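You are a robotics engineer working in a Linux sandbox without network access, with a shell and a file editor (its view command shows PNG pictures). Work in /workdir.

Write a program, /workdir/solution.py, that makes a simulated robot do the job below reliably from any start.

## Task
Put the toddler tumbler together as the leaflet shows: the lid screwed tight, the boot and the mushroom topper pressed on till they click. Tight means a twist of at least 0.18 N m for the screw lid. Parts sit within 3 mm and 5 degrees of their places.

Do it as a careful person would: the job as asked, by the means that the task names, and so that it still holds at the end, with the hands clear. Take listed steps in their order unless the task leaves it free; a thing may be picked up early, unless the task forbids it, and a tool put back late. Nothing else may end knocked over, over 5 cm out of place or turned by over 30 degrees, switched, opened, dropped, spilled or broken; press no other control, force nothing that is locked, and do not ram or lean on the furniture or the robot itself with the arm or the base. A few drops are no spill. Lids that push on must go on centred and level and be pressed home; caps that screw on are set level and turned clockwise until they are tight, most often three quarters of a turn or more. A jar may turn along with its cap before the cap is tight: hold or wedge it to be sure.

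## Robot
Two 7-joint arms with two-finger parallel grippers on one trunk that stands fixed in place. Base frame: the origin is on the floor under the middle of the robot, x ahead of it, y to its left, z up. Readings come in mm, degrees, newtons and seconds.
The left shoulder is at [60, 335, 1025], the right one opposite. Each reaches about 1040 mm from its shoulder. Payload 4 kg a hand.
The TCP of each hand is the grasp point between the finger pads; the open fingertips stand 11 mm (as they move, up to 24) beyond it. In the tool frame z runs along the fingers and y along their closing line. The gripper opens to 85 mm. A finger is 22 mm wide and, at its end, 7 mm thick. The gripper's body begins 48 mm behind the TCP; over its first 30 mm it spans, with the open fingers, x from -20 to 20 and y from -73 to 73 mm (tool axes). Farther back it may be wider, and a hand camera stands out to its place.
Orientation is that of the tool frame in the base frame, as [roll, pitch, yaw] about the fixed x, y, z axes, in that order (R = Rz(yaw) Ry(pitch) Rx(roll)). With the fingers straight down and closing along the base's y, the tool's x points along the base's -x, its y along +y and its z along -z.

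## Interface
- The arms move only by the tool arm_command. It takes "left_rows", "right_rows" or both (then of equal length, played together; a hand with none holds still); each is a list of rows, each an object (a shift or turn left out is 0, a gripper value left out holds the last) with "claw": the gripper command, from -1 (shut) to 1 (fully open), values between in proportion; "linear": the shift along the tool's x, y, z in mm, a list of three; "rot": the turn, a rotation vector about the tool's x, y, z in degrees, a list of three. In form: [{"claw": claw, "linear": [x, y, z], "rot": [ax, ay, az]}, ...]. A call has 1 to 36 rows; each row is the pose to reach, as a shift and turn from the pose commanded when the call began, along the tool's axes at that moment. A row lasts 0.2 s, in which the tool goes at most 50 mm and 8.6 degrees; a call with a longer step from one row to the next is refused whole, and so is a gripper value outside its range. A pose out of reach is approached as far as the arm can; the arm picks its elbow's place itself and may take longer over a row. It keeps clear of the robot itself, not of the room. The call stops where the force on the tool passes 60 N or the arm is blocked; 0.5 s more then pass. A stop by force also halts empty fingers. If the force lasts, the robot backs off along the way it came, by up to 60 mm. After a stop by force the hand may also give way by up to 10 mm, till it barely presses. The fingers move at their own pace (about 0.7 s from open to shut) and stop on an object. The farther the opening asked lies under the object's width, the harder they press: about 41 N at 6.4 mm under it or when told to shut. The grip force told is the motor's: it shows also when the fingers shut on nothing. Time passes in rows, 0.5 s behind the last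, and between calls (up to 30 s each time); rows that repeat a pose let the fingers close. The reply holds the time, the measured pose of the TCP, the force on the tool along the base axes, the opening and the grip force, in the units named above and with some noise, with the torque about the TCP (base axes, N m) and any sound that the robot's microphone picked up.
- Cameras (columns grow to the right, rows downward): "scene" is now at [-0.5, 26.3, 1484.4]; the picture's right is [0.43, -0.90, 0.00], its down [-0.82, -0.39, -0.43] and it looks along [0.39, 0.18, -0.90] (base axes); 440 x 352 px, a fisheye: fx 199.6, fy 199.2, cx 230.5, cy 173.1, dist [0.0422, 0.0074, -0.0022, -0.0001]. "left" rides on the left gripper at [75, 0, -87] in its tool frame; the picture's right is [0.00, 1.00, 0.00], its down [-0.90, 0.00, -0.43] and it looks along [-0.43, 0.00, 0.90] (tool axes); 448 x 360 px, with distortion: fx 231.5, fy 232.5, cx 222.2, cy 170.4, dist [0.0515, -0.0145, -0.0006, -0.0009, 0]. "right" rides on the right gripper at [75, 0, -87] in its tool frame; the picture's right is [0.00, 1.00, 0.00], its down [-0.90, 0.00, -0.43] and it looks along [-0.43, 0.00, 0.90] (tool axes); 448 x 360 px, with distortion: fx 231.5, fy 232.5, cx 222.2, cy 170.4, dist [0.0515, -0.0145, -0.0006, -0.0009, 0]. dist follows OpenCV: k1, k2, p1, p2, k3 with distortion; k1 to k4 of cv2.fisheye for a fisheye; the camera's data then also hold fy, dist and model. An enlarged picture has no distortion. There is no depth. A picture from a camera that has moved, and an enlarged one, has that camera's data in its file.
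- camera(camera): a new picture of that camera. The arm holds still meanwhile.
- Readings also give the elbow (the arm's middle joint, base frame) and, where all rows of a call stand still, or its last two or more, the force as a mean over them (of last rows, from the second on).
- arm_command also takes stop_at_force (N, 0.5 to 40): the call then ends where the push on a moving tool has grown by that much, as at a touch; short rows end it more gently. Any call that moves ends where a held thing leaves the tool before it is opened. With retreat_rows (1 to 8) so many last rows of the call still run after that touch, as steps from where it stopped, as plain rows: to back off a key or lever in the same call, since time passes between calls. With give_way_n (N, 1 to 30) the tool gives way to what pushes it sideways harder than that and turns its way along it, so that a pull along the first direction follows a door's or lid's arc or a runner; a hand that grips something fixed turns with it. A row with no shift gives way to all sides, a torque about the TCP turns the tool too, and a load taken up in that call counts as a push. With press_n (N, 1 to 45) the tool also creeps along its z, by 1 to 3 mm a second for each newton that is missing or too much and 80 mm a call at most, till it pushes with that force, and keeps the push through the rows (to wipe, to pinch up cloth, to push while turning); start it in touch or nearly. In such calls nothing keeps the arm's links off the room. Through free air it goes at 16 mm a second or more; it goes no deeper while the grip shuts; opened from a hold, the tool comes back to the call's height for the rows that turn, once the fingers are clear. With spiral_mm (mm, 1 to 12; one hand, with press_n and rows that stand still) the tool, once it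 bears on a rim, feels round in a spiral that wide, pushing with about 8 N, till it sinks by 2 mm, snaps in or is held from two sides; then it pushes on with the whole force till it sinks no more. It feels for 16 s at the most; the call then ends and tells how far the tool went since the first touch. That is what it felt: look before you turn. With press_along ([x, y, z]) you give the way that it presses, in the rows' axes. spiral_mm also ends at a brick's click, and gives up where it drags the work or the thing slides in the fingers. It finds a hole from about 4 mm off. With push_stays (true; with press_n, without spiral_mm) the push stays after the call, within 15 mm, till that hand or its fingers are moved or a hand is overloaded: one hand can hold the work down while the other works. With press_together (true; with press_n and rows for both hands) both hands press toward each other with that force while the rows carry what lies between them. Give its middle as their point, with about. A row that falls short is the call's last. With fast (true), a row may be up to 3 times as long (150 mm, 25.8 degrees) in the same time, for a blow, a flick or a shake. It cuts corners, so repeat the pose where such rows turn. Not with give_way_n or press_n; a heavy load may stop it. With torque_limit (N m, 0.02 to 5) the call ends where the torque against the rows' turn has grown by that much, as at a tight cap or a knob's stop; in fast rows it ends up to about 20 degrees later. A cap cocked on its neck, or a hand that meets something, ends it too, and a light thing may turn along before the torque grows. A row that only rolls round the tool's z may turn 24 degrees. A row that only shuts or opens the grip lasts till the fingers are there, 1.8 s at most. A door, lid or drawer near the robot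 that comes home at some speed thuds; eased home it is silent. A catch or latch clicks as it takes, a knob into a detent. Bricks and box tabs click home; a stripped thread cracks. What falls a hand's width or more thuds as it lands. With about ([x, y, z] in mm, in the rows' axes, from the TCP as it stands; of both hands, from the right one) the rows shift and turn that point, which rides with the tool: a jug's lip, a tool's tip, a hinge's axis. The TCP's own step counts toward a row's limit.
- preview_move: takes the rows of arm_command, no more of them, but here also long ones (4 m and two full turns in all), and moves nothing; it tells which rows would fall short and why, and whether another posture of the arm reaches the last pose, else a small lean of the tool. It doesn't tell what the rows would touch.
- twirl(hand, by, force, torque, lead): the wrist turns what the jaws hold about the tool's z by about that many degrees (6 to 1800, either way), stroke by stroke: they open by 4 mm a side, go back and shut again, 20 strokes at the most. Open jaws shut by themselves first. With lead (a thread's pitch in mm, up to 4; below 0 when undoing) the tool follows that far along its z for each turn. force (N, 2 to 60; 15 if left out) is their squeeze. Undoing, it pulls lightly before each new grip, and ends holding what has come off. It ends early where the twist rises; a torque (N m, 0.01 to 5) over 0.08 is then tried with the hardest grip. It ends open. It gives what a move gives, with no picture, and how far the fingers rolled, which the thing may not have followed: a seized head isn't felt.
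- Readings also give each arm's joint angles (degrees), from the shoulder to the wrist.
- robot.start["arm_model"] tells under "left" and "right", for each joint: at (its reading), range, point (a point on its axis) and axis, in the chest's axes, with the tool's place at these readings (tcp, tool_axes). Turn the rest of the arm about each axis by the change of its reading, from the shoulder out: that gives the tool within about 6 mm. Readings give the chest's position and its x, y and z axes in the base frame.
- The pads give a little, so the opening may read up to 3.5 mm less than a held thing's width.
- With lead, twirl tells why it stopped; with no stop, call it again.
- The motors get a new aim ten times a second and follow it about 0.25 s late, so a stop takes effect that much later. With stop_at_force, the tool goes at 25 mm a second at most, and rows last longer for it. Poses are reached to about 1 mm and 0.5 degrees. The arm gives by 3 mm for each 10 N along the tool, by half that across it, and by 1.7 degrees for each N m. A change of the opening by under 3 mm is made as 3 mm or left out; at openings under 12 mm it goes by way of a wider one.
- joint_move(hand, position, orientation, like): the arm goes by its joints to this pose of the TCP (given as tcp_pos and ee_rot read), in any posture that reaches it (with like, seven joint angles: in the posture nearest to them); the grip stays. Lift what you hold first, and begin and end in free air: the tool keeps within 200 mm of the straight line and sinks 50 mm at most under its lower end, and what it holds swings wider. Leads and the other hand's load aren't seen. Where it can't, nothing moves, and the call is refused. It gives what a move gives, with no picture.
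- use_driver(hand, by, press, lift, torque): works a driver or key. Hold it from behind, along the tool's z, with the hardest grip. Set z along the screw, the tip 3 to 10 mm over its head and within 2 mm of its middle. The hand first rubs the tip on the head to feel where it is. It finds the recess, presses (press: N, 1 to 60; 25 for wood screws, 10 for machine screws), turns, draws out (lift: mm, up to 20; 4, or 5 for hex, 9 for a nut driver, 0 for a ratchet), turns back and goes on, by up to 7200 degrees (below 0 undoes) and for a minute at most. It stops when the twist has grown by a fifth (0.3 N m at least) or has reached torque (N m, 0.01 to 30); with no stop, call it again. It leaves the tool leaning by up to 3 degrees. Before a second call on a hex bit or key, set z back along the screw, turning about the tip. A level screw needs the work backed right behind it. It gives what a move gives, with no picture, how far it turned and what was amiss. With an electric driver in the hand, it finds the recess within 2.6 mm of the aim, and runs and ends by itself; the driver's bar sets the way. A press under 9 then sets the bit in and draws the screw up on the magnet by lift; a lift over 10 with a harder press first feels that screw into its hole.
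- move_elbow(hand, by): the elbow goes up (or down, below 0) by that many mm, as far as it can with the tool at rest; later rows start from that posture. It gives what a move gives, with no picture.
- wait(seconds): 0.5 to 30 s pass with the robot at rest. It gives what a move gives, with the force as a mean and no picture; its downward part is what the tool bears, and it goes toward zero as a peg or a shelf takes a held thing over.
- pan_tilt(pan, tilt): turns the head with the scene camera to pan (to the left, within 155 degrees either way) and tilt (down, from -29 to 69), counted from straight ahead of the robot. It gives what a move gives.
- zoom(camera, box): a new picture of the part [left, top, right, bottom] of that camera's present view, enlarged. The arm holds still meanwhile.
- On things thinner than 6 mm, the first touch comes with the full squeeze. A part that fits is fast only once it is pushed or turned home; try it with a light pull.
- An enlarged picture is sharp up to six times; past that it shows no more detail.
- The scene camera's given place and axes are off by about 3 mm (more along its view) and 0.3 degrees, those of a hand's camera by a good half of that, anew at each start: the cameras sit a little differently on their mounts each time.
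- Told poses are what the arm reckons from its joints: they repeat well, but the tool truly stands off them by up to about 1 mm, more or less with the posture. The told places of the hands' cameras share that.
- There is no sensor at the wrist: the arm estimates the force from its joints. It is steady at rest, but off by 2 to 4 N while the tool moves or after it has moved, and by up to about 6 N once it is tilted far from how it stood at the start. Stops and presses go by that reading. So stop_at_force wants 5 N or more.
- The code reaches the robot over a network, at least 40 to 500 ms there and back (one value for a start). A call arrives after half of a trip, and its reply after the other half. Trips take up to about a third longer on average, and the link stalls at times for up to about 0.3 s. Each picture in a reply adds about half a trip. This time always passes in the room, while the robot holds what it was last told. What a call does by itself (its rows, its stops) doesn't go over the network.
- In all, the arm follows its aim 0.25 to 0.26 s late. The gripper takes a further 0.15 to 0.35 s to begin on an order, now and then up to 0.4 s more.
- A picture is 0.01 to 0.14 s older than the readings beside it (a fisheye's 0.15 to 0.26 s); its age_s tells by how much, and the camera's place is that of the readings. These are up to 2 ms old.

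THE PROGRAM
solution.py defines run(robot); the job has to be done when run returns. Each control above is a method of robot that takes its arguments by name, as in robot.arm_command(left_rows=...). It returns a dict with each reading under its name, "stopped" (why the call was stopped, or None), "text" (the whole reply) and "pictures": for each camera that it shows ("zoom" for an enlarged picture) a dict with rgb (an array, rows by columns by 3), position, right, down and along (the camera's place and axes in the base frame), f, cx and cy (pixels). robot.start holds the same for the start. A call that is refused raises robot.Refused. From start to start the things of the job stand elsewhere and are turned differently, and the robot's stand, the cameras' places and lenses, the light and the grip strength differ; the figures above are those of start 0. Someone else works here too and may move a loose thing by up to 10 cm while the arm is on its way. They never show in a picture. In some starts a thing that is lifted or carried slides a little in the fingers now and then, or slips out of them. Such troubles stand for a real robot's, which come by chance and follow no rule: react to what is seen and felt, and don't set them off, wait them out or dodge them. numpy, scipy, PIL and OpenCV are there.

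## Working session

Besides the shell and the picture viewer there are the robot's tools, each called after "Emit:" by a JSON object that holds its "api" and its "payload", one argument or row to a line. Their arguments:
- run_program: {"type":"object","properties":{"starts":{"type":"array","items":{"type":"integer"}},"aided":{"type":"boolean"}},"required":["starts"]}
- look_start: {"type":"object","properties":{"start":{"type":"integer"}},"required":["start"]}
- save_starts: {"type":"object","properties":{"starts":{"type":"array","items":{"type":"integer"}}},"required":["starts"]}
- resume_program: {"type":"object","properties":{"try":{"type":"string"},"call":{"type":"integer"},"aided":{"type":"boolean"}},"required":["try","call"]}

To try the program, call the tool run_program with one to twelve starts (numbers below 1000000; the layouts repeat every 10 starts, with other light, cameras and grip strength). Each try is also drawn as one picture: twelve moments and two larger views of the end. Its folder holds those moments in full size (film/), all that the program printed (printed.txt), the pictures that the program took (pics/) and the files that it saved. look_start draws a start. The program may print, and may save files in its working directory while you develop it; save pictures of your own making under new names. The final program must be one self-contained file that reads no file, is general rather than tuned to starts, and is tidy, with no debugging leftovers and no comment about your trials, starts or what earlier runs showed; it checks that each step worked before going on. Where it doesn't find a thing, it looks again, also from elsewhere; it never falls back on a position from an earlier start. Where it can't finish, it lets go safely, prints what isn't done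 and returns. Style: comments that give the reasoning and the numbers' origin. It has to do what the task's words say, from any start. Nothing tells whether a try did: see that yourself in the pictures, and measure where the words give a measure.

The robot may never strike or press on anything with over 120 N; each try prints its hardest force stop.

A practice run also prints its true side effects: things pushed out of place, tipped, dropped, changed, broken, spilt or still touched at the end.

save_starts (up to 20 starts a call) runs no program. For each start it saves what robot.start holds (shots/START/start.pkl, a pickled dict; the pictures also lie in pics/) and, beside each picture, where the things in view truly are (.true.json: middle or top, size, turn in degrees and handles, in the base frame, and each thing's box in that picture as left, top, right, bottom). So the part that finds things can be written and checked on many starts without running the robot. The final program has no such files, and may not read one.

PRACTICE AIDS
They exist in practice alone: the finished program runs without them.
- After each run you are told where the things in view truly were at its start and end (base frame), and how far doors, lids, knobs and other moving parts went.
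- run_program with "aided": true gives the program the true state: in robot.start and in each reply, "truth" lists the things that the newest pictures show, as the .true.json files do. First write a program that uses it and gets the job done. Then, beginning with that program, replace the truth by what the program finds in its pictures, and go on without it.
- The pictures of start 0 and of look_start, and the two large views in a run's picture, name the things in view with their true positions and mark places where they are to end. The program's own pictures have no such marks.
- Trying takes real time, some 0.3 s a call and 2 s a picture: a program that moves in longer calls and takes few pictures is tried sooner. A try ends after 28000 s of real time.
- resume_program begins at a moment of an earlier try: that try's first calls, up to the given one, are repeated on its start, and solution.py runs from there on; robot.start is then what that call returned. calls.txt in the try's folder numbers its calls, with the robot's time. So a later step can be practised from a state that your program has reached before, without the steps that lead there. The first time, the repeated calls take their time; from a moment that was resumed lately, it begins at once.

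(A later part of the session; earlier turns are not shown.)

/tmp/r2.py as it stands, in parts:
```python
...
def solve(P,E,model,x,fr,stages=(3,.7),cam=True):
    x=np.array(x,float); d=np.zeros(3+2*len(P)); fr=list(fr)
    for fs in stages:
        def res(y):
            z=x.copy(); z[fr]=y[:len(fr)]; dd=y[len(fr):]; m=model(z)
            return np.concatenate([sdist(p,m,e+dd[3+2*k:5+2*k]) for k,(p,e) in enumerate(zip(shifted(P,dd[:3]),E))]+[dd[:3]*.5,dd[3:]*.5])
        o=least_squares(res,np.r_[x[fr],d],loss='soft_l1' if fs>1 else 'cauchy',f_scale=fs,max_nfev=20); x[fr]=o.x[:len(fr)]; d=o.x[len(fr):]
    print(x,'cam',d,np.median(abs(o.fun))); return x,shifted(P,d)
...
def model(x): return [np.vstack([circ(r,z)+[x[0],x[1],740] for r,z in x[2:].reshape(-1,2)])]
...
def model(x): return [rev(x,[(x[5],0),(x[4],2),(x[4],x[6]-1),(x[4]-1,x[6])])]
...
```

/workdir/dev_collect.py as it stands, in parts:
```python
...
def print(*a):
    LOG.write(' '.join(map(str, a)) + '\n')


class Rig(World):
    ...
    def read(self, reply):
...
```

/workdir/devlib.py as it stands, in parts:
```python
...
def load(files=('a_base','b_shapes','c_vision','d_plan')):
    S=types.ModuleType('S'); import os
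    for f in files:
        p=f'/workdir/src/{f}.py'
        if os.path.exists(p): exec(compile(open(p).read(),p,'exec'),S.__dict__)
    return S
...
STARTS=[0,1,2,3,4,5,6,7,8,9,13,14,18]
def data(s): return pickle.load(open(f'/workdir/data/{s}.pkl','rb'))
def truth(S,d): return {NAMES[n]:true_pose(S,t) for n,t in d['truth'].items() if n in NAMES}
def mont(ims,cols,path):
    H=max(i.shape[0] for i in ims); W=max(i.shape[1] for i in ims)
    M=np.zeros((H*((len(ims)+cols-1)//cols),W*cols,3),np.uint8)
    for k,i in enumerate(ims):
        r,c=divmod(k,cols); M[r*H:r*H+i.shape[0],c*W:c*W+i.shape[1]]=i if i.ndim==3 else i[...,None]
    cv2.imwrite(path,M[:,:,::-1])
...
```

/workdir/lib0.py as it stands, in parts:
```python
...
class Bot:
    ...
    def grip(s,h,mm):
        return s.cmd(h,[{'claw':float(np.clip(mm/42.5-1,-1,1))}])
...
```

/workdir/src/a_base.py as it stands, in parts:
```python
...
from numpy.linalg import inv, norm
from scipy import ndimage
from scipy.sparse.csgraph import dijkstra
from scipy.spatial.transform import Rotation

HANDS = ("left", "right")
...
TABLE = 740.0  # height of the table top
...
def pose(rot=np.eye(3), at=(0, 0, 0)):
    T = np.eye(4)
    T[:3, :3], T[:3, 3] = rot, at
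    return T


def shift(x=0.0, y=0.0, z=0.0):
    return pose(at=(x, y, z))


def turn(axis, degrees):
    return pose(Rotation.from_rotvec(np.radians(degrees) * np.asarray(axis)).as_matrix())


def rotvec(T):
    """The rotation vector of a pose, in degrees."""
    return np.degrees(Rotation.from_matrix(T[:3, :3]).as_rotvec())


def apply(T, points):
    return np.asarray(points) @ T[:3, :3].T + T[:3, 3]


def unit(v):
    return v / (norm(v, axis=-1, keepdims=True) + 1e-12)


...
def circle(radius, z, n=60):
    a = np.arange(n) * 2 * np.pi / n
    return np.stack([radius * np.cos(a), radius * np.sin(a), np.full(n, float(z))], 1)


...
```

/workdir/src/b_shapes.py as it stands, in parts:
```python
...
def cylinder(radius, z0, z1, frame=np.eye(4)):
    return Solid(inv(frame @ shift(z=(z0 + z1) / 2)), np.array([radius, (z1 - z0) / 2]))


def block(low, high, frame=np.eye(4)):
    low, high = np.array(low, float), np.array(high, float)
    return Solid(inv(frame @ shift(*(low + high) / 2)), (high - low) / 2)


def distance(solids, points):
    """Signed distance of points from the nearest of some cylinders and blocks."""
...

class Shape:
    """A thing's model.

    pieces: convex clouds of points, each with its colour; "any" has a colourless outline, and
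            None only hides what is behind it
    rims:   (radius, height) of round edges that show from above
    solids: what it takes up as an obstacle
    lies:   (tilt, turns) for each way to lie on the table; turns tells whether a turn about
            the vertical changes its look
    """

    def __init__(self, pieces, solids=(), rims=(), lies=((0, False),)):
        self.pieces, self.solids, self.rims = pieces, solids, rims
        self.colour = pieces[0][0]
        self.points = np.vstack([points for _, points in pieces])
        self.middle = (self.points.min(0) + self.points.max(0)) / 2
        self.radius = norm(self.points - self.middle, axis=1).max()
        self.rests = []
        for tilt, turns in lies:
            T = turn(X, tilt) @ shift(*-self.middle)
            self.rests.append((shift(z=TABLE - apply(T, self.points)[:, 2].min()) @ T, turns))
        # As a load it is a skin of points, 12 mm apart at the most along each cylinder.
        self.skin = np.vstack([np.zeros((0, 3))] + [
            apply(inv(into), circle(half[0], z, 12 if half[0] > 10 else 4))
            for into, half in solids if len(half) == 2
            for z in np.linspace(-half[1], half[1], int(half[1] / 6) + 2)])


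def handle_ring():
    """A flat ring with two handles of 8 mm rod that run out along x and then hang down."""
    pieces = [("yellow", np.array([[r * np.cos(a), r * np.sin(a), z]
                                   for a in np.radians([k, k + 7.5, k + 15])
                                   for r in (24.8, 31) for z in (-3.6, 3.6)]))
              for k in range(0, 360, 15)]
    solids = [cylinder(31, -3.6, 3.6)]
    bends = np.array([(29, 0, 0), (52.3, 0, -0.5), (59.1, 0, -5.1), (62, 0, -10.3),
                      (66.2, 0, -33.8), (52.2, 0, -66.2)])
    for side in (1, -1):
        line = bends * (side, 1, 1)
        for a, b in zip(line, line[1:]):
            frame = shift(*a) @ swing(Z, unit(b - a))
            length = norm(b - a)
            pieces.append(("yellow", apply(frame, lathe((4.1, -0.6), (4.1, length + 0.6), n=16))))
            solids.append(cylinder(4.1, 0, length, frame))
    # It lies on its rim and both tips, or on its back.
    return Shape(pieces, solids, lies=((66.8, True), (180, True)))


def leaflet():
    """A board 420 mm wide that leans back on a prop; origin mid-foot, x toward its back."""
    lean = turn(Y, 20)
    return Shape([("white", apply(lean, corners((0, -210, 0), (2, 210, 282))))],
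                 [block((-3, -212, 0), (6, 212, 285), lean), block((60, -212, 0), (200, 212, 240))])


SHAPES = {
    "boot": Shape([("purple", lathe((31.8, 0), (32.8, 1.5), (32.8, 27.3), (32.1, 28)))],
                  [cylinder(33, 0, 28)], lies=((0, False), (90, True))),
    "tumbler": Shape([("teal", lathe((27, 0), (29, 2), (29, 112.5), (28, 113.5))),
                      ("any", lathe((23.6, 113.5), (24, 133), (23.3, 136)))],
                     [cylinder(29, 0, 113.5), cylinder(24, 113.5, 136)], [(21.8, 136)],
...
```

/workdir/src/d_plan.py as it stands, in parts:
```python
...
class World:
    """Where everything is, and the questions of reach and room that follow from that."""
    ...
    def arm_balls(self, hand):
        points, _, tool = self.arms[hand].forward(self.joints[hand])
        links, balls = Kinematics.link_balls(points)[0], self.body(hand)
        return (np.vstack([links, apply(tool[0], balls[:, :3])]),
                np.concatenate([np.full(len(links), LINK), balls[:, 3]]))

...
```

View /tmp/m1.png

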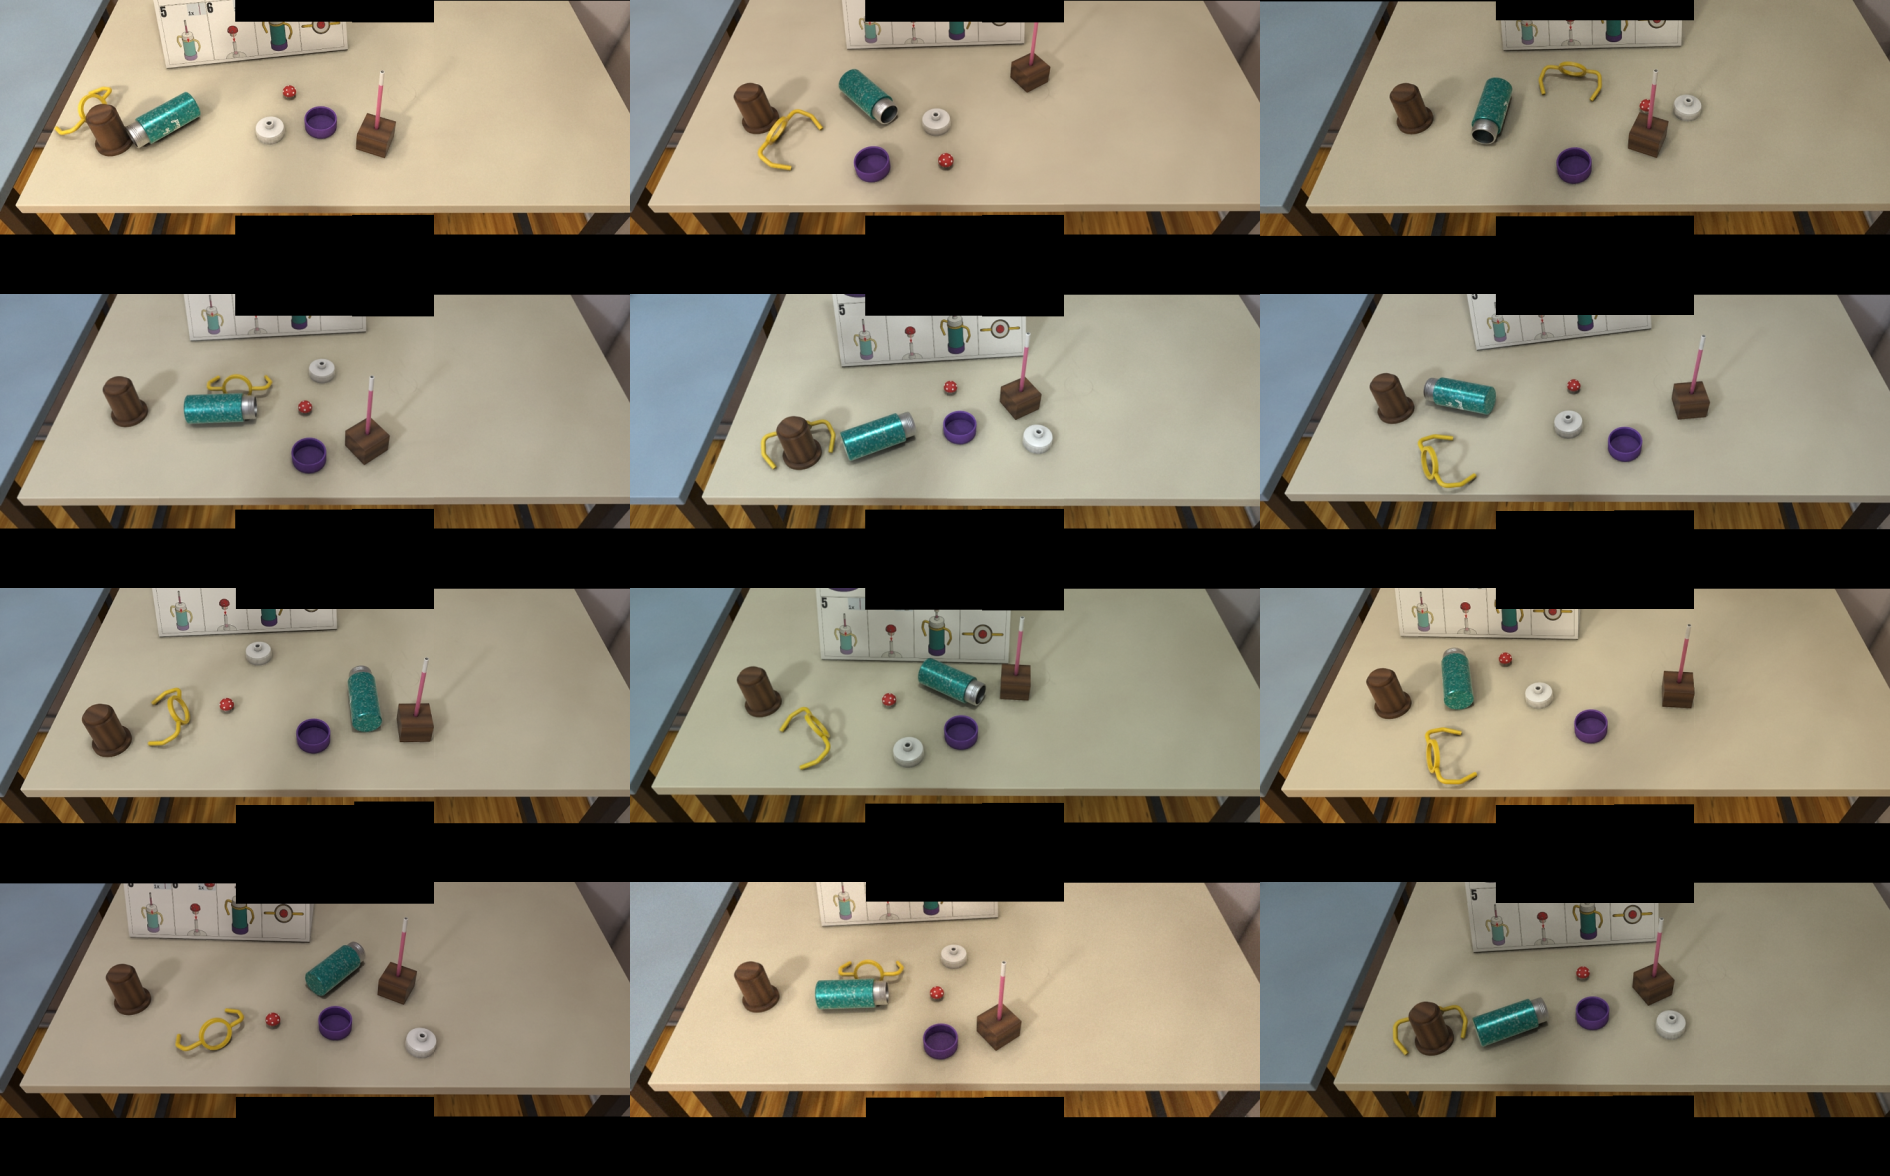

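```bash
cd /workdir && cp /tmp/t2.py t2.py && python3 t2.py && python3 -c "
import cv2; i=cv2.imread('/tmp/m1.png'); cv2.imwrite('/tmp/m1.png',cv2.resize(i,None,fx=.7,fy=.7,interpolation=cv2.INTER_AREA))"
```

```text
scene cast [ 0.  -0.2] [ 0.1  -0.11]
scene ring [-0.    0.01  0.08  0.12  0.15 -1.15 -0.89 -0.23 -0.02 -0.  ]
scene tumbler [-1.06 -0.97 -0.82 -0.64 -0.33  0.01  0.04  0.08  0.1   0.12]
scene stand [ 0.18  0.22  0.25  0.27  0.29 -0.25 -0.22 -0.18 -0.13 -0.09]
scene leaflet [-0.03 -0.02 -0.02 -0.01  0.    0.04  0.06  0.07  0.07  0.08]
scene boot [0.27 0.3  0.33 0.37 0.4  0.68 0.76 0.79 0.84 0.95]
scene lid [-0.04 -0.04 -0.03 -0.02 -0.    0.03  0.07  0.1   0.11  0.11]
scene topper [0.26 0.58 0.91 1.01 1.07 0.   0.04 0.07 0.09 0.1 ]
scene straw [ 0.09  0.26  0.46  0.56  0.59 -0.15  0.    0.23  0.32  0.35]
scene holder [ 0.19  0.22  0.24  0.26  0.28 -0.2  -0.17 -0.14 -0.1  -0.05]
hand cast [-0.01 -0.24] [ 0.14 -0.1 ]
hand ring [ 0.    0.01  0.1   0.13  0.15 -1.2  -1.06 -0.55 -0.01  0.  ]
hand tumbler [-1.11 -1.02 -0.83 -0.58 -0.25  0.01  0.06  0.09  0.1   0.12]
hand stand [ 0.01  0.06  0.2   0.24  0.27 -0.23 -0.16 -0.1  -0.03  0.03]
hand leaflet [-0.03 -0.02 -0.02 -0.    0.03  0.01  0.05  0.07  0.08  0.08]
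hand boot [0.3  0.33 0.36 0.39 0.44 0.75 0.81 0.85 0.89 0.94]
hand lid [-0.04 -0.04 -0.03 -0.02 -0.01  0.06  0.09  0.11  0.11  0.12]
hand topper [0.13 0.9  1.03 1.08 1.11 0.03 0.06 0.08 0.1  0.11]
hand straw [ 0.22  0.32  0.54  0.57  0.61 -0.09  0.15  0.29  0.34  0.36]
hand holder [ 0.17  0.21  0.23  0.25  0.28 -0.18 -0.16 -0.13 -0.09 -0.04]
```

View /tmp/m1.png

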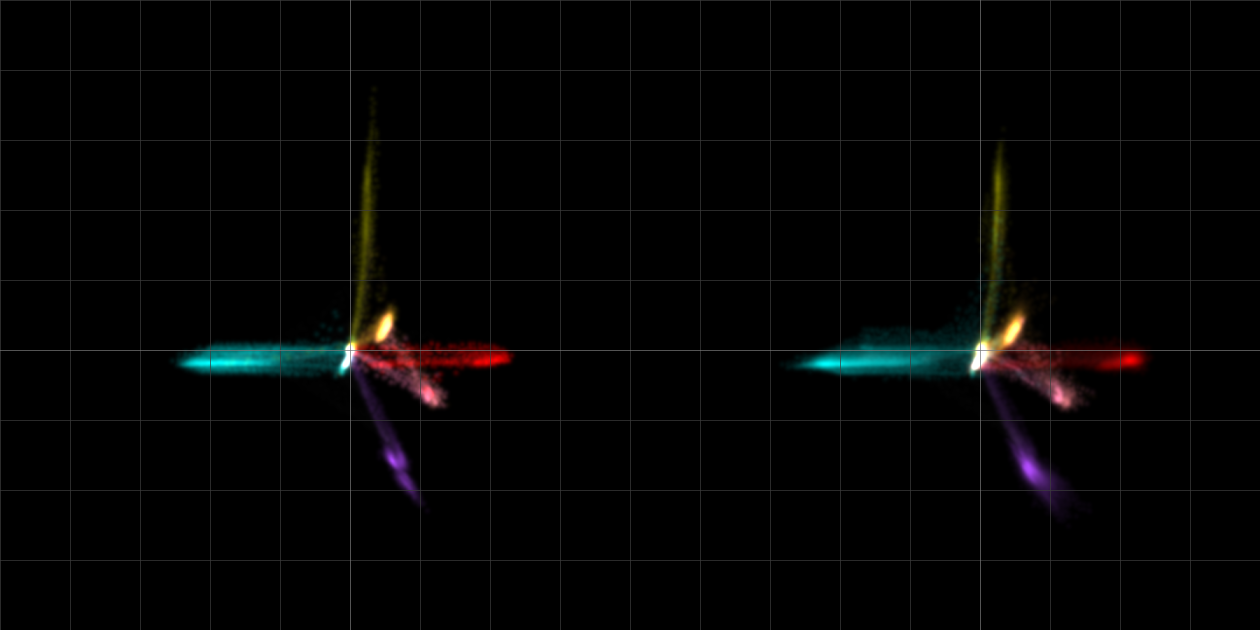

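```bash
cd /workdir && python3 - <<'EOF'
s=open('src/a_base.py').read()
s=s.replace("from scipy.spatial.transform import Rotation\n","from scipy.spatial import ConvexHull\nfrom scipy.spatial.transform import Rotation\n").replace("from scipy import ndimage\n","")
open('src/a_base.py','w').write(s)
s=open('src/b_shapes.py').read()
old=s[s.index('class Shape:'):s.index('def handle_ring')]
new='''ANY_TURN, NO_TURN = range(0, 360, 10), (0,)


class Shape:
    """A thing's model.

    pieces: convex clouds of points, each with its colour ("grey": none to go by)
    solids: what it takes up as an obstacle
    rims:   (radius, height) of round edges that show from above
    lies:   for each way to lie on the table, the usual one first: its tilt, and the turns about
            the vertical that look different
    """

    def __init__(self, pieces, solids=(), rims=(), lies=((0, NO_TURN),)):
        self.pieces, self.solids, self.rims = pieces, solids, rims
        self.faces = [np.unique(ConvexHull(p).equations.round(4), axis=0) for _, p in pieces]
        self.colour = pieces[0][0]
        self.points = np.vstack([points for _, points in pieces])
        self.middle = (self.points.min(0) + self.points.max(0)) / 2
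        self.radius = norm(self.points - self.middle, axis=1).max()
        self.rests = [(self.on_table(turn(X, tilt) @ shift(*-self.middle)), turns)
                      for tilt, turns in lies]
        # As a load it is a skin of points, 12 mm apart at the most along each cylinder.
        self.skin = np.vstack([np.zeros((0, 3))] + [
            apply(inv(into), circle(half[0], z, 12 if half[0] > 10 else 4))
            for into, half in solids if len(half) == 2
            for z in np.linspace(-half[1], half[1], int(half[1] / 6) + 2)])

    def on_table(self, T):
        """Pose T raised or lowered till the thing touches the table."""
        return shift(z=TABLE - apply(T, self.points)[:, 2].min()) @ T


'''
s=s.replace(old,new)
s=s.replace('"any"','"grey"').replace(', True)',', ANY_TURN)').replace(', False)',', NO_TURN)')
s=s.replace("lies=((0, ANY_TURN),)),\n    \"stand\"","lies=((0, range(0, 90, 10)),)),\n    \"stand\"")
s=s.replace("block((60, -212, 0), (200, 212, 240))])","block((60, -212, 0), (200, 212, 240))],\n                 lies=((0, range(-45, 46, 3)),))")
open('src/b_shapes.py','w').write(s)
EOF
cat > src/c_vision.py <<'EOF'


# ------------------------------------------------------------------------------------ vision
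# A colour is taken as (log R/G, log B/G) less that of the table top, which cancels shade and
# the camera's cast. Each class lies along its own direction in that plane; measured on the
# things: direction and spread in degrees, least and greatest distance from the table's colour.
COLOURS = {"teal": (175, 28, 0.22, 9), "purple": (67, 18, 0.35, 9), "pink": (31, 14, 0.28, 9),
           "red": (4, 13, 0.45, 9), "brown": (-36, 26, 0.15, 0.6), "yellow": (-83, 14, 0.35, 9),
           "white": (106, 42, 0.05, 0.25)}
TABLE_COLOUR = (0.07, -0.17)  # a camera's cast shifts it by 0.1 at the most


def ramp(value, width):
    """A soft step from 0 to 1 at zero."""
    return np.clip(0.5 + value / width, 0, 1)


def sample(image, uv):
    """Values of an image at pixel positions, an array of rows by columns by 2."""
    return cv2.remap(image, uv.astype(np.float32), None, cv2.INTER_LINEAR)


class View:
    """An enlarged picture (these have no distortion), and where the hands were meanwhile.

    doubt: how far the camera may stand from its told place
    frames: the tool poses by hand, and the base frame under None
    balls: centres and radii of what the arms take up
    """

    def __init__(self, rgb, camera, f, centre, doubt=1.0, frames=None, balls=None):
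        self.rgb, self.camera, self.f, self.centre = rgb, camera, f, np.array(centre)
        self.doubt, self.frames = doubt, {None: np.eye(4), **(frames or {})}
        self.balls = balls or (np.zeros((0, 3)), np.zeros(0))
        self.size = np.array(rgb.shape[1::-1])
        soft = cv2.GaussianBlur(rgb.astype(np.float32), (0, 0), 1.0) + 4
        chroma = np.log(soft[..., ::2] / soft[..., 1:2]) - TABLE_COLOUR
        bare = (norm(chroma, axis=2) < 0.25) & (soft[..., 1] > 60)
        if bare.mean() > 0.05:
            chroma -= np.median(chroma[bare], 0)
        hue, depth = np.degrees(np.arctan2(chroma[..., 1], chroma[..., 0])), norm(chroma, axis=2)
        self.like = {name: (ramp(spread - np.abs((hue - way + 180) % 360 - 180), 8)
                            * ramp(depth - least, least / 2) * (depth < most)).astype(np.float32)
                     for name, (way, spread, least, most) in COLOURS.items()}
        self.bare = (depth < 0.12) & (self.like["white"] < 0.5) & (soft[..., 1] > 40)
        # Contrast per pixel, as a share of the brightness there.
        level = 8 * (soft.mean(2, keepdims=True) + 30)
        gx, gy = (cv2.Sobel(soft, -1, *way) / level for way in ((1, 0), (0, 1)))
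        self.slopes = np.dstack([(gx * gx).sum(2), (gx * gy).sum(2), (gy * gy).sum(2)])

    def project(self, points):
        p = apply(inv(self.camera), points)
        return self.f * p[..., :2] / np.maximum(p[..., 2:], 1) + self.centre

    def rays(self, uv):
        xy = (np.asarray(uv) - self.centre) / self.f
        return unit(np.concatenate([xy, np.ones_like(xy[..., :1])], -1) @ self.camera[:3, :3].T)

    def ground(self, uv, height=TABLE):
        """Where the rays through pixels come down to a height."""
        rays, eye = self.rays(uv), self.camera[:3, 3]
        return eye + rays * (height - eye[2]) / np.minimum(rays[..., 2:], -0.01)

    def pixels(self):
        return np.dstack(np.meshgrid(*map(np.arange, self.size)))

    def scale(self, point):
        """Pixels per mm at a point."""
        return self.f / max(apply(inv(self.camera), point)[2], 30)

    def edge(self, colour, uv, normal):
        """Contrast across a line at these pixels, and how well that suits a piece's outline."""
        nx, ny = normal[..., 0], normal[..., 1]
        xx, xy, yy = np.moveaxis(sample(self.slopes, uv), -1, 0)
        contrast = np.sqrt(np.maximum(nx * nx * xx + 2 * nx * ny * xy + ny * ny * yy, 0))
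        # Grain gives about 0.005. Slopes that run another way belong to some other edge.
        score = contrast / (contrast + 0.03) * (contrast ** 2 / (xx + yy + 1e-9)) ** 2
        if colour in COLOURS and colour != "white":
            inside, outside = (sample(self.like[colour], uv + s * 2.5 * normal) for s in (-1, 1))
            score *= np.maximum(inside - outside, 0)
        return contrast, score

    def paint(self, shape, T, canvas, scale=1.0, origin=0.0, value=None):
        """Draw a thing's silhouette: by default 1 where it has its colour, else 2."""
        for colour, points in shape.pieces[::-1]:
            uv = (self.project(apply(T, points)) + 0.5) * scale - 0.5 - origin
            cv2.fillConvexPoly(canvas, cv2.convexHull((uv * 8).astype(np.int32)),
                               value or (1 if colour == shape.colour else 2), shift=3)
        return canvas


class Body:
    """A thing as a fit sees it.

    carrier: the hand in whose tool frame the pose is given, or None for the base frame
    doubt: how far off that pose may be, along and about the carrier's axes; None: it stays
    After a fit, seen tells for each view how many mm of outline should show, and what share does.
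    """

    def __init__(self, shape, T, doubt=None, carrier=None):
        self.shape, self.pose, self.doubt, self.carrier = shape, T, doubt, carrier
        self.seen = []

    def place(self, view):
        return view.frames[self.carrier] @ self.pose

    def shows(self, least=0.5):
        length, share = np.array(self.seen).T
        return length.sum() > self.shape.radius and length @ share > least * length.sum()


def entry(faces, eye, rays):
    """How far rays go before they enter a convex piece; infinite where they miss it."""
    speed, gap = rays @ faces[:, :3].T, faces[:, :3] @ eye + faces[:, 3]
    t = -gap / np.where(np.abs(speed) < 1e-9, 1e-9, speed)
    near, far = np.where(speed < 0, t, 0).max(1), np.where(speed < 0, np.inf, t).min(1)
    return np.where(near < far, near, np.inf)


def outline(view, body, others, spacing=5.0):
    """Points (part frame) of the edges that a view should show, their normals and colours."""
    shape, T, eye = body.shape, body.place(view), view.camera[:3, 3]
    loops = []
    for colour, points in shape.pieces:
        uv = view.project(apply(T, points)).astype(np.float32)
        loops.append((colour, points[cv2.convexHull(uv, returnPoints=False)[:, 0]], 0.7))
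    # Rims lie a little inside their piece, so that may come up to 4 mm before them.
    loops += [("rim", circle(r, z), 4.0) for r, z in shape.rims
              if unit(apply(inv(T), eye) - z * Z)[2] > 0.15]
    found = []
    for index, (colour, loop, slack) in enumerate(loops):
        loop = np.vstack([loop, loop[:1]])
        uv = view.project(apply(T, loop))
        along = np.append(0, np.cumsum(norm(np.diff(uv, axis=0), axis=1)))
        at = np.arange(spacing / 2, min(along[-1], 5000), spacing)
        points = np.column_stack([np.interp(at, along, c) for c in loop.T])
        normal = unit(np.diff(uv, axis=0)[np.searchsorted(along, at) - 1] @ [[0, -1], [1, 0]])
        found.append((points, normal, np.full(len(at), colour, "U8"),
                      np.full(len(at), index), np.full(len(at), slack)))
    points, normal, colours, piece, slack = (np.concatenate(a) for a in zip(*found))
    uv = view.project(apply(T, points))
    keep = ((uv > 5) & (uv < view.size - 5)).all(1) & (apply(inv(view.camera) @ T, points)[:, 2] > 20)

    # What counts is the ray just outside the edge: it has to get past everything nearer, and
    # must not end on more of the same colour.
    rays, depth = view.rays(uv + 2 * normal), norm(apply(T, points) - eye, axis=1)
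    for other in [body] + [b for b in others if b is not body]:
        P = other.place(view)
        if not (norm(np.cross(apply(P, other.shape.middle) - eye, rays), axis=1)
                < other.shape.radius).any():
            continue
        for index, faces in enumerate(other.shape.faces):
            t = entry(faces, apply(inv(P), eye), rays @ P[:3, :3])
            same = (colours == other.shape.pieces[index][0]) & (colours != "grey")
            keep &= np.where(same, np.isinf(t), t > depth - slack) | (other is body) & (piece == index)
    centres, radii = view.balls
    ahead = rays @ (centres - eye).T
    beside = np.sqrt(np.maximum(((centres - eye) ** 2).sum(1) - ahead ** 2, 0))
    keep &= ~((beside < radii + 1.5) & (ahead > radii) & (ahead < depth[:, None] + 3)).any(1)
    return points[keep], normal[keep], colours[keep]


def find_edges(view, uv, normal, colours, roam, reach):
    """How far along its normal each outline point finds its edge, and how good that edge is.

    The outline first slides as a whole, by up to roam pixels, to where it suits best; each point
    then looks reach pixels to either side.
    """
    def scores(at):
        contrast, score = np.zeros((2,) + at.shape[:2])
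        for colour in set(colours):
            i = colours == colour
            contrast[i], score[i] = view.edge(colour, at[i], normal[i, None])
        return contrast, score

    slide = np.zeros(2)
    if roam:
        steps = np.arange(-int(roam / 1.5), int(roam / 1.5) + 1) * 1.5
        slides = np.array(list(product(steps, steps)))
        total = scores(uv[:, None] + slides)[1].sum(0)
        slide = slides[(total * (1 - 0.15 * (norm(slides, axis=1) / roam) ** 2)).argmax()]
    t = np.arange(-reach - 0.5, reach + 1, 0.5)
    contrast, score = scores((uv + slide)[:, None] + t[:, None] * normal[:, None])
    before, here, after = contrast[:, :-2], contrast[:, 1:-1], contrast[:, 2:]
    score = score[:, 1:-1] * (here >= np.maximum(before, after))
    best = np.arange(len(uv)), (score * np.exp(-(t[1:-1] / reach) ** 2)).argmax(1)
    peak = (after - before)[best] / np.maximum((2 * here - before - after)[best], 1e-9) / 4
    return t[1:-1][best[1]] + np.clip(peak, -0.5, 0.5) + normal @ slide, score[best]


def fit(views, bodies):
    """Move the doubtful bodies till their outlines lie on the edges in all views.

    Unknowns besides the poses: a shift of each camera, so that things in one picture are placed
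    well against each other, and how much too fat each outline is drawn, so that a small error of
    size isn't taken for one of distance.
    """
    free = [b for b in bodies if b.doubt is not None]
    pairs = list(product(range(len(views)), range(len(free))))
    sigma = np.concatenate([b.doubt for b in free] + [[v.doubt] * 3 for v in views]
                           + [[0.25] * len(pairs)]) + 1e-3
    x, cameras, starts = np.zeros(len(sigma)), [v.camera for v in views], [b.pose for b in free]
    # A loose thing turns about its middle, a held one about the grip.
    pivots = [np.zeros(3) if b.carrier else apply(b.pose, b.shape.middle) for b in free]
    for round_, reach in enumerate((7, 7, 5, 3, 3, 2)):
        rows = []
        for body in free:
            body.seen = []
        for k, (v, b) in enumerate(pairs):
            view, body = views[v], free[b]
            points, normal, colours = outline(view, body, bodies)
            if len(points) < 4:
                body.seen.append((0, 0))
                continue
            scale = view.scale(apply(body.place(view), points.mean(0)))
            roam = min(2.5 * scale * (max(body.doubt[:3]) + view.doubt), 60) if round_ == 0 else 0
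            points = apply(body.pose, points)
            M = inv(view.camera) @ view.frames[body.carrier]
            p = apply(M, points)
            miss, score = find_edges(view, view.f * p[:, :2] / p[:, 2:] + view.centre,
                                     normal, colours, roam, reach + 0.5)
            # Change of the miss with a point's motion, in the camera's axes and the carrier's.
            push = np.column_stack([normal, -(normal * p[:, :2]).sum(1) / p[:, 2]]) * view.f / p[:, 2:]
            along = push @ M[:3, :3]
            J = np.zeros((len(p), len(x)))
            J[:, 6 * b:6 * b + 6] = np.hstack(
                [along, np.radians(np.cross(points - pivots[b] - x[6 * b:6 * b + 3], along))])
            J[:, 6 * len(free) + 3 * v:][:, :3] = -push
            miss += J @ x
            J[:, k - len(pairs)] = scale
            rows.append((J, miss, np.minimum(score / 0.4, 1) ** 2))
            hit = (score > 0.15) & (np.abs(miss - J @ x) < 1.2 + 0.25 * scale)
            body.seen.append((len(p) * 5 / scale, hit.mean()))
        if not rows:
            break
        J, miss, trust = (np.concatenate(a) for a in zip(*rows))
        weight = trust
        for tolerance in (reach, reach / 2, reach / 3, reach / 3):
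            # An edge is good to a pixel, and its neighbours' errors are much the same.
            A = J.T * weight / 2.0 ** 2
            x = np.linalg.solve(A @ J + np.diag(sigma ** -2.0), A @ miss)
            weight = trust / (1 + ((miss - J @ x) / tolerance) ** 2) ** 2
        for b, body in enumerate(free):
            step, spin = x[6 * b:6 * b + 3], x[6 * b + 3:6 * b + 6]
            body.pose = shift(*pivots[b] + step) @ turn(spin, 1) @ shift(*-pivots[b]) @ starts[b]
        for v, view in enumerate(views):
            view.camera = cameras[v] @ shift(*x[6 * len(free) + 3 * v:][:3])
    for view, camera in zip(views, cameras):
        view.camera = camera


def spot(view, shape, searched):
    """Search the marked pixels for a thing on the table: (merit, pose) for each way to lie.

    Its silhouette scores on its own colour and loses on bare table. Anything else might be in
    front of it, and counts for nothing. A merit of 1 is a thing wholly in view.
    """
    own = (view.like[shape.colour] > 0.5) & searched
    bare = (view.bare & searched).astype(np.float32)
    count, labels, stats, middles = cv2.connectedComponentsWithStats(
        cv2.dilate(own.astype(np.uint8), np.ones((3, 3))))
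    areas = np.bincount(labels[own], minlength=count)
    best = [(0.0, 0.0, None)] * len(shape.rests)
    for blob in [i for i in np.argsort(-areas)[:3] if areas[i] > max(25, areas.max() / 5)]:
        # Work at a size where the thing is 70 pixels across, with room for it all round the blob.
        size = shape.radius * view.scale(view.ground(middles[blob]))
        k = min(35 / size, 1.0)
        half = int(2.2 * size * k) + 4
        origin = np.round(middles[blob] * k) - half
        own_map, bare_map = (cv2.warpAffine(
            cv2.resize(m, None, fx=k, fy=k, interpolation=cv2.INTER_AREA),
            np.column_stack([np.eye(2), -origin]), (2 * half, 2 * half))
            for m in (own.astype(np.float32), bare))
        for i, (rest, turns) in enumerate(shape.rests):
            height = apply(rest, shape.middle)[2]
            at = view.ground(middles[blob], height)
            for yaw in turns:
                T = shift(*at[:2]) @ turn(Z, yaw) @ rest
                drawn = view.paint(shape, T, np.zeros(own_map.shape, np.uint8), k, origin)
                x, y, w, h = cv2.boundingRect(drawn)
                if not w:
                    continue
                drawn = drawn[y:y + h, x:x + w]
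                total = sum(cv2.matchTemplate(m, part.astype(np.float32), cv2.TM_CCORR)
                            for m, part in ((own_map, drawn == 1), (-bare_map, drawn > 0)))
                _, score, _, corner = cv2.minMaxLoc(total)
                if score / k ** 2 > best[i][0]:
                    there = view.ground(middles[blob] + np.subtract(corner, (x, y)) / k, height)
                    best[i] = (score / k ** 2, score / max((drawn == 1).sum(), 1), shift(*there - at) @ T)
    return best
EOF
cat > t3.py <<'EOF'
from devlib import *
import time
S=load()
def camera_pose(p):
    return S.pose(S.Rotation.from_matrix(np.column_stack([p[k] for k in ("right","down","along")])).as_matrix(),p['position'])
def mkview(p,**kw): return S.View(p['rgb'],camera_pose(p),p['f'],(p['cx'],p['cy']),**kw)
def draw(view,bodies,k=1):
    im=cv2.resize(view.rgb,None,fx=k,fy=k,interpolation=cv2.INTER_CUBIC)
    for b in bodies:
        if b.doubt is None: continue
        pts,n,c=S.outline(view,b,bodies)
        if len(pts)<4: continue
        uv=view.project(S.apply(b.place(view),pts)); miss,sc=S.find_edges(view,uv,n,c,0,2.5)
        for p,m,s in zip(uv,miss,sc):
            cv2.circle(im,tuple(((p+.5)*k-.5).round().astype(int).tolist()),1,(0,255,0) if s>.15 and abs(m)<1.5 else (255,0,255),-1)
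    return im
if __name__=='__main__':
  ims={}; rng=np.random.default_rng(0)
  for s in STARTS:
    d=data(s); T=truth(S,d); w=S.World(d['start']); line=[]
    for n,h,p,tool,op,jo,tr in d['close']:
        w.joints,w.opening=jo,op
        balls=[np.concatenate(a) for a in zip(*[w.arm_balls(x) for x in S.HANDS])]
        t0=time.time()
        v=mkview(p,balls=balls)
        mid=S.apply(T[n],S.SHAPES[n].middle); yawd=6 if n in('ring','tumbler') else 0
        P=S.shift(*rng.normal(0,4,2))@S.shift(*mid)@S.turn(S.Z,rng.normal()*yawd*.7)@S.shift(*-mid)@T[n]
        b=S.Body(S.SHAPES[n],P,(6,6,.5,.5,.5,yawd))
        bodies=[b]+[S.Body(S.SHAPES[m],Q) for m,Q in T.items() if m!=n]
        S.fit([v],bodies)
        e=S.apply(b.pose,b.shape.middle)-mid; r=S.rotvec(b.pose@S.inv(T[n]))
        line.append(f"{n[:4]} {h[0]} {e[0]:4.1f} {e[1]:4.1f} {e[2]:4.1f} r{r[2]:4.1f} s{b.seen[0][1]:.2f}")
        ims.setdefault(n,[]).append(draw(v,bodies))
    print(s,' | '.join(line),round(time.time()-t0,2))
  mont([ims[n][k] for k in (0,4) for n in ims],4,'/tmp/m1.png')
EOF
python3 t3.py
```

```text
0 ring l  1.2  0.7 -0.3 r-0.4 s0.95 | tumb l -0.2 -0.7 -0.2 r 0.4 s0.81 | boot r  0.0 -0.6 -0.0 r 0.0 s1.00 | lid l  0.8 -0.6 -0.3 r-0.0 s0.97 | topp l -0.1 -0.2  0.0 r 0.0 s0.90 | stra r  0.5 -1.5  0.0 r 0.0 s0.95 0.06
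1 ring l  2.3  9.6 -0.0 r 2.2 s0.13 | tumb l  0.2  1.0 -0.3 r-0.1 s0.81 | boot l  0.6  0.7 -0.3 r-0.0 s1.00 | lid l -0.4  1.4 -0.5 r 0.0 s0.95 | topp l -0.7  1.5 -0.0 r-0.0 s0.91 | stra r  1.4 -1.1 -0.0 r 0.0 s0.89 0.06
2 ring l -1.8  0.1 -0.0 r-0.4 s0.92 | tumb l -1.0 -2.5 -0.1 r 3.2 s0.49 | boot l  0.3  0.5 -0.1 r 0.0 s1.00 | lid r  0.8 -1.2 -0.4 r 0.0 s0.97 | topp r  0.2 -1.1 -0.0 r 0.0 s0.89 | stra r -2.0 -1.0  0.0 r-0.0 s0.91 0.06
3 ring l -9.9 -1.3 -0.0 r 2.6 s0.08 | tumb l -1.2  0.0 -0.4 r-0.3 s0.67 | boot l  0.6  0.7 -0.4 r-0.0 s1.00 | lid r  1.1  0.3 -0.2 r-0.0 s0.94 | topp l -0.1  0.8 -0.1 r 0.0 s0.89 | stra r -2.3 -0.2  0.0 r-0.0 s0.95 0.06
4 ring l -3.5 -0.8 -0.1 r 0.3 s0.90 | tumb l -4.6 -1.1 -0.1 r-0.5 s0.83 | boot r -0.7 -0.1 -0.1 r-0.0 s1.00 | lid r -0.3  0.2 -0.1 r 0.0 s0.95 | topp r -0.9 -0.5 -0.0 r-0.0 s0.94 | stra r  0.0 -1.0 -0.1 r 0.0 s0.90 0.06
5 ring l  1.5  0.6 -0.3 r-0.0 s0.93 | tumb l  0.3  1.3 -0.2 r 0.1 s0.82 | boot r -0.2 -0.8 -0.3 r 0.0 s1.00 | lid l  1.0  0.2 -0.3 r-0.0 s0.93 | topp l  1.5  0.1 -0.0 r-0.0 s0.86 | stra r -0.9 -0.5  0.0 r-0.0 s0.97 0.07
6 ring l  1.5 -7.8 -0.0 r-2.5 s0.16 | tumb r  0.9  1.8 -0.3 r-0.3 s0.73 | boot l  0.4  0.8 -0.2 r-0.0 s0.99 | lid l  0.2  0.7 -0.2 r 0.0 s0.90 | topp l  0.4  1.0 -0.0 r-0.0 s0.91 | stra r -3.4  1.2  0.0 r 0.0 s0.87 0.07
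7 ring l  6.6 -13.3  0.2 r-14.9 s0.15 | tumb r -0.9 -0.4 -0.2 r-0.3 s0.82 | boot r  1.2 -0.1 -0.2 r-0.0 s1.00 | lid l  0.9 -1.3 -0.7 r-0.0 s0.89 | topp l  0.1 -0.4 -0.1 r-0.0 s0.82 | stra r -0.5  0.2 -0.0 r 0.0 s0.77 0.07
8 ring l -0.2 -0.5 -0.2 r-0.1 s0.96 | tumb l -0.5 -0.4 -0.1 r-0.2 s0.77 | boot r -1.1  2.7 -0.4 r 0.0 s1.00 | lid l -0.1 -0.7 -0.2 r 0.0 s0.91 | topp l  0.7 -0.5 -0.0 r 0.0 s0.94 | stra r -5.5  1.3 -0.0 r-0.0 s0.87 0.07
9 ring l -7.4 -6.0  0.0 r 6.6 s0.07 | tumb r  1.1 -1.8 -0.3 r 0.1 s0.87 | boot r  1.6 -0.7 -0.4 r-0.0 s1.00 | lid r  1.1 -1.5 -0.5 r-0.0 s0.94 | topp l  0.1  1.5 -0.0 r 0.0 s0.88 | stra r -0.4 -0.9 -0.1 r 0.0 s0.94 0.06
13 ring l -12.9 -1.4 -0.1 r 0.6 s0.10 | tumb l -2.8 -1.7 -0.3 r-0.9 s0.82 | boot l -3.3  0.1 -0.2 r 0.0 s1.00 | lid r  1.7 -0.4  0.2 r-0.0 s0.94 | topp l -2.2 -0.9 -0.0 r 0.0 s0.91 | stra r  1.4 -0.5 -0.1 r-0.0 s0.92 0.06
14 ring l -1.1  1.7 -0.3 r 0.0 s0.81 | tumb l -1.4  0.9 -0.2 r-0.5 s0.77 | boot r -0.9 -0.2 -0.3 r 0.0 s1.00 | lid r  0.1 -0.1 -0.4 r 0.0 s0.96 | topp r -1.2  0.3 -0.0 r-0.0 s0.91 | stra r -3.1  0.8 -0.1 r 0.0 s0.84 0.06
18 ring l  0.4  1.0 -0.1 r-0.2 s0.91 | tumb l  0.4  1.7 -0.1 r-0.2 s0.79 | boot r  2.3 -1.1 -0.2 r-0.0 s1.00 | lid l  1.4  1.6 -0.0 r-0.0 s0.93 | topp l  1.8  2.2 -0.0 r-0.0 s0.93 | stra r  2.1 -0.5  0.1 r-0.0 s0.92 0.07
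```

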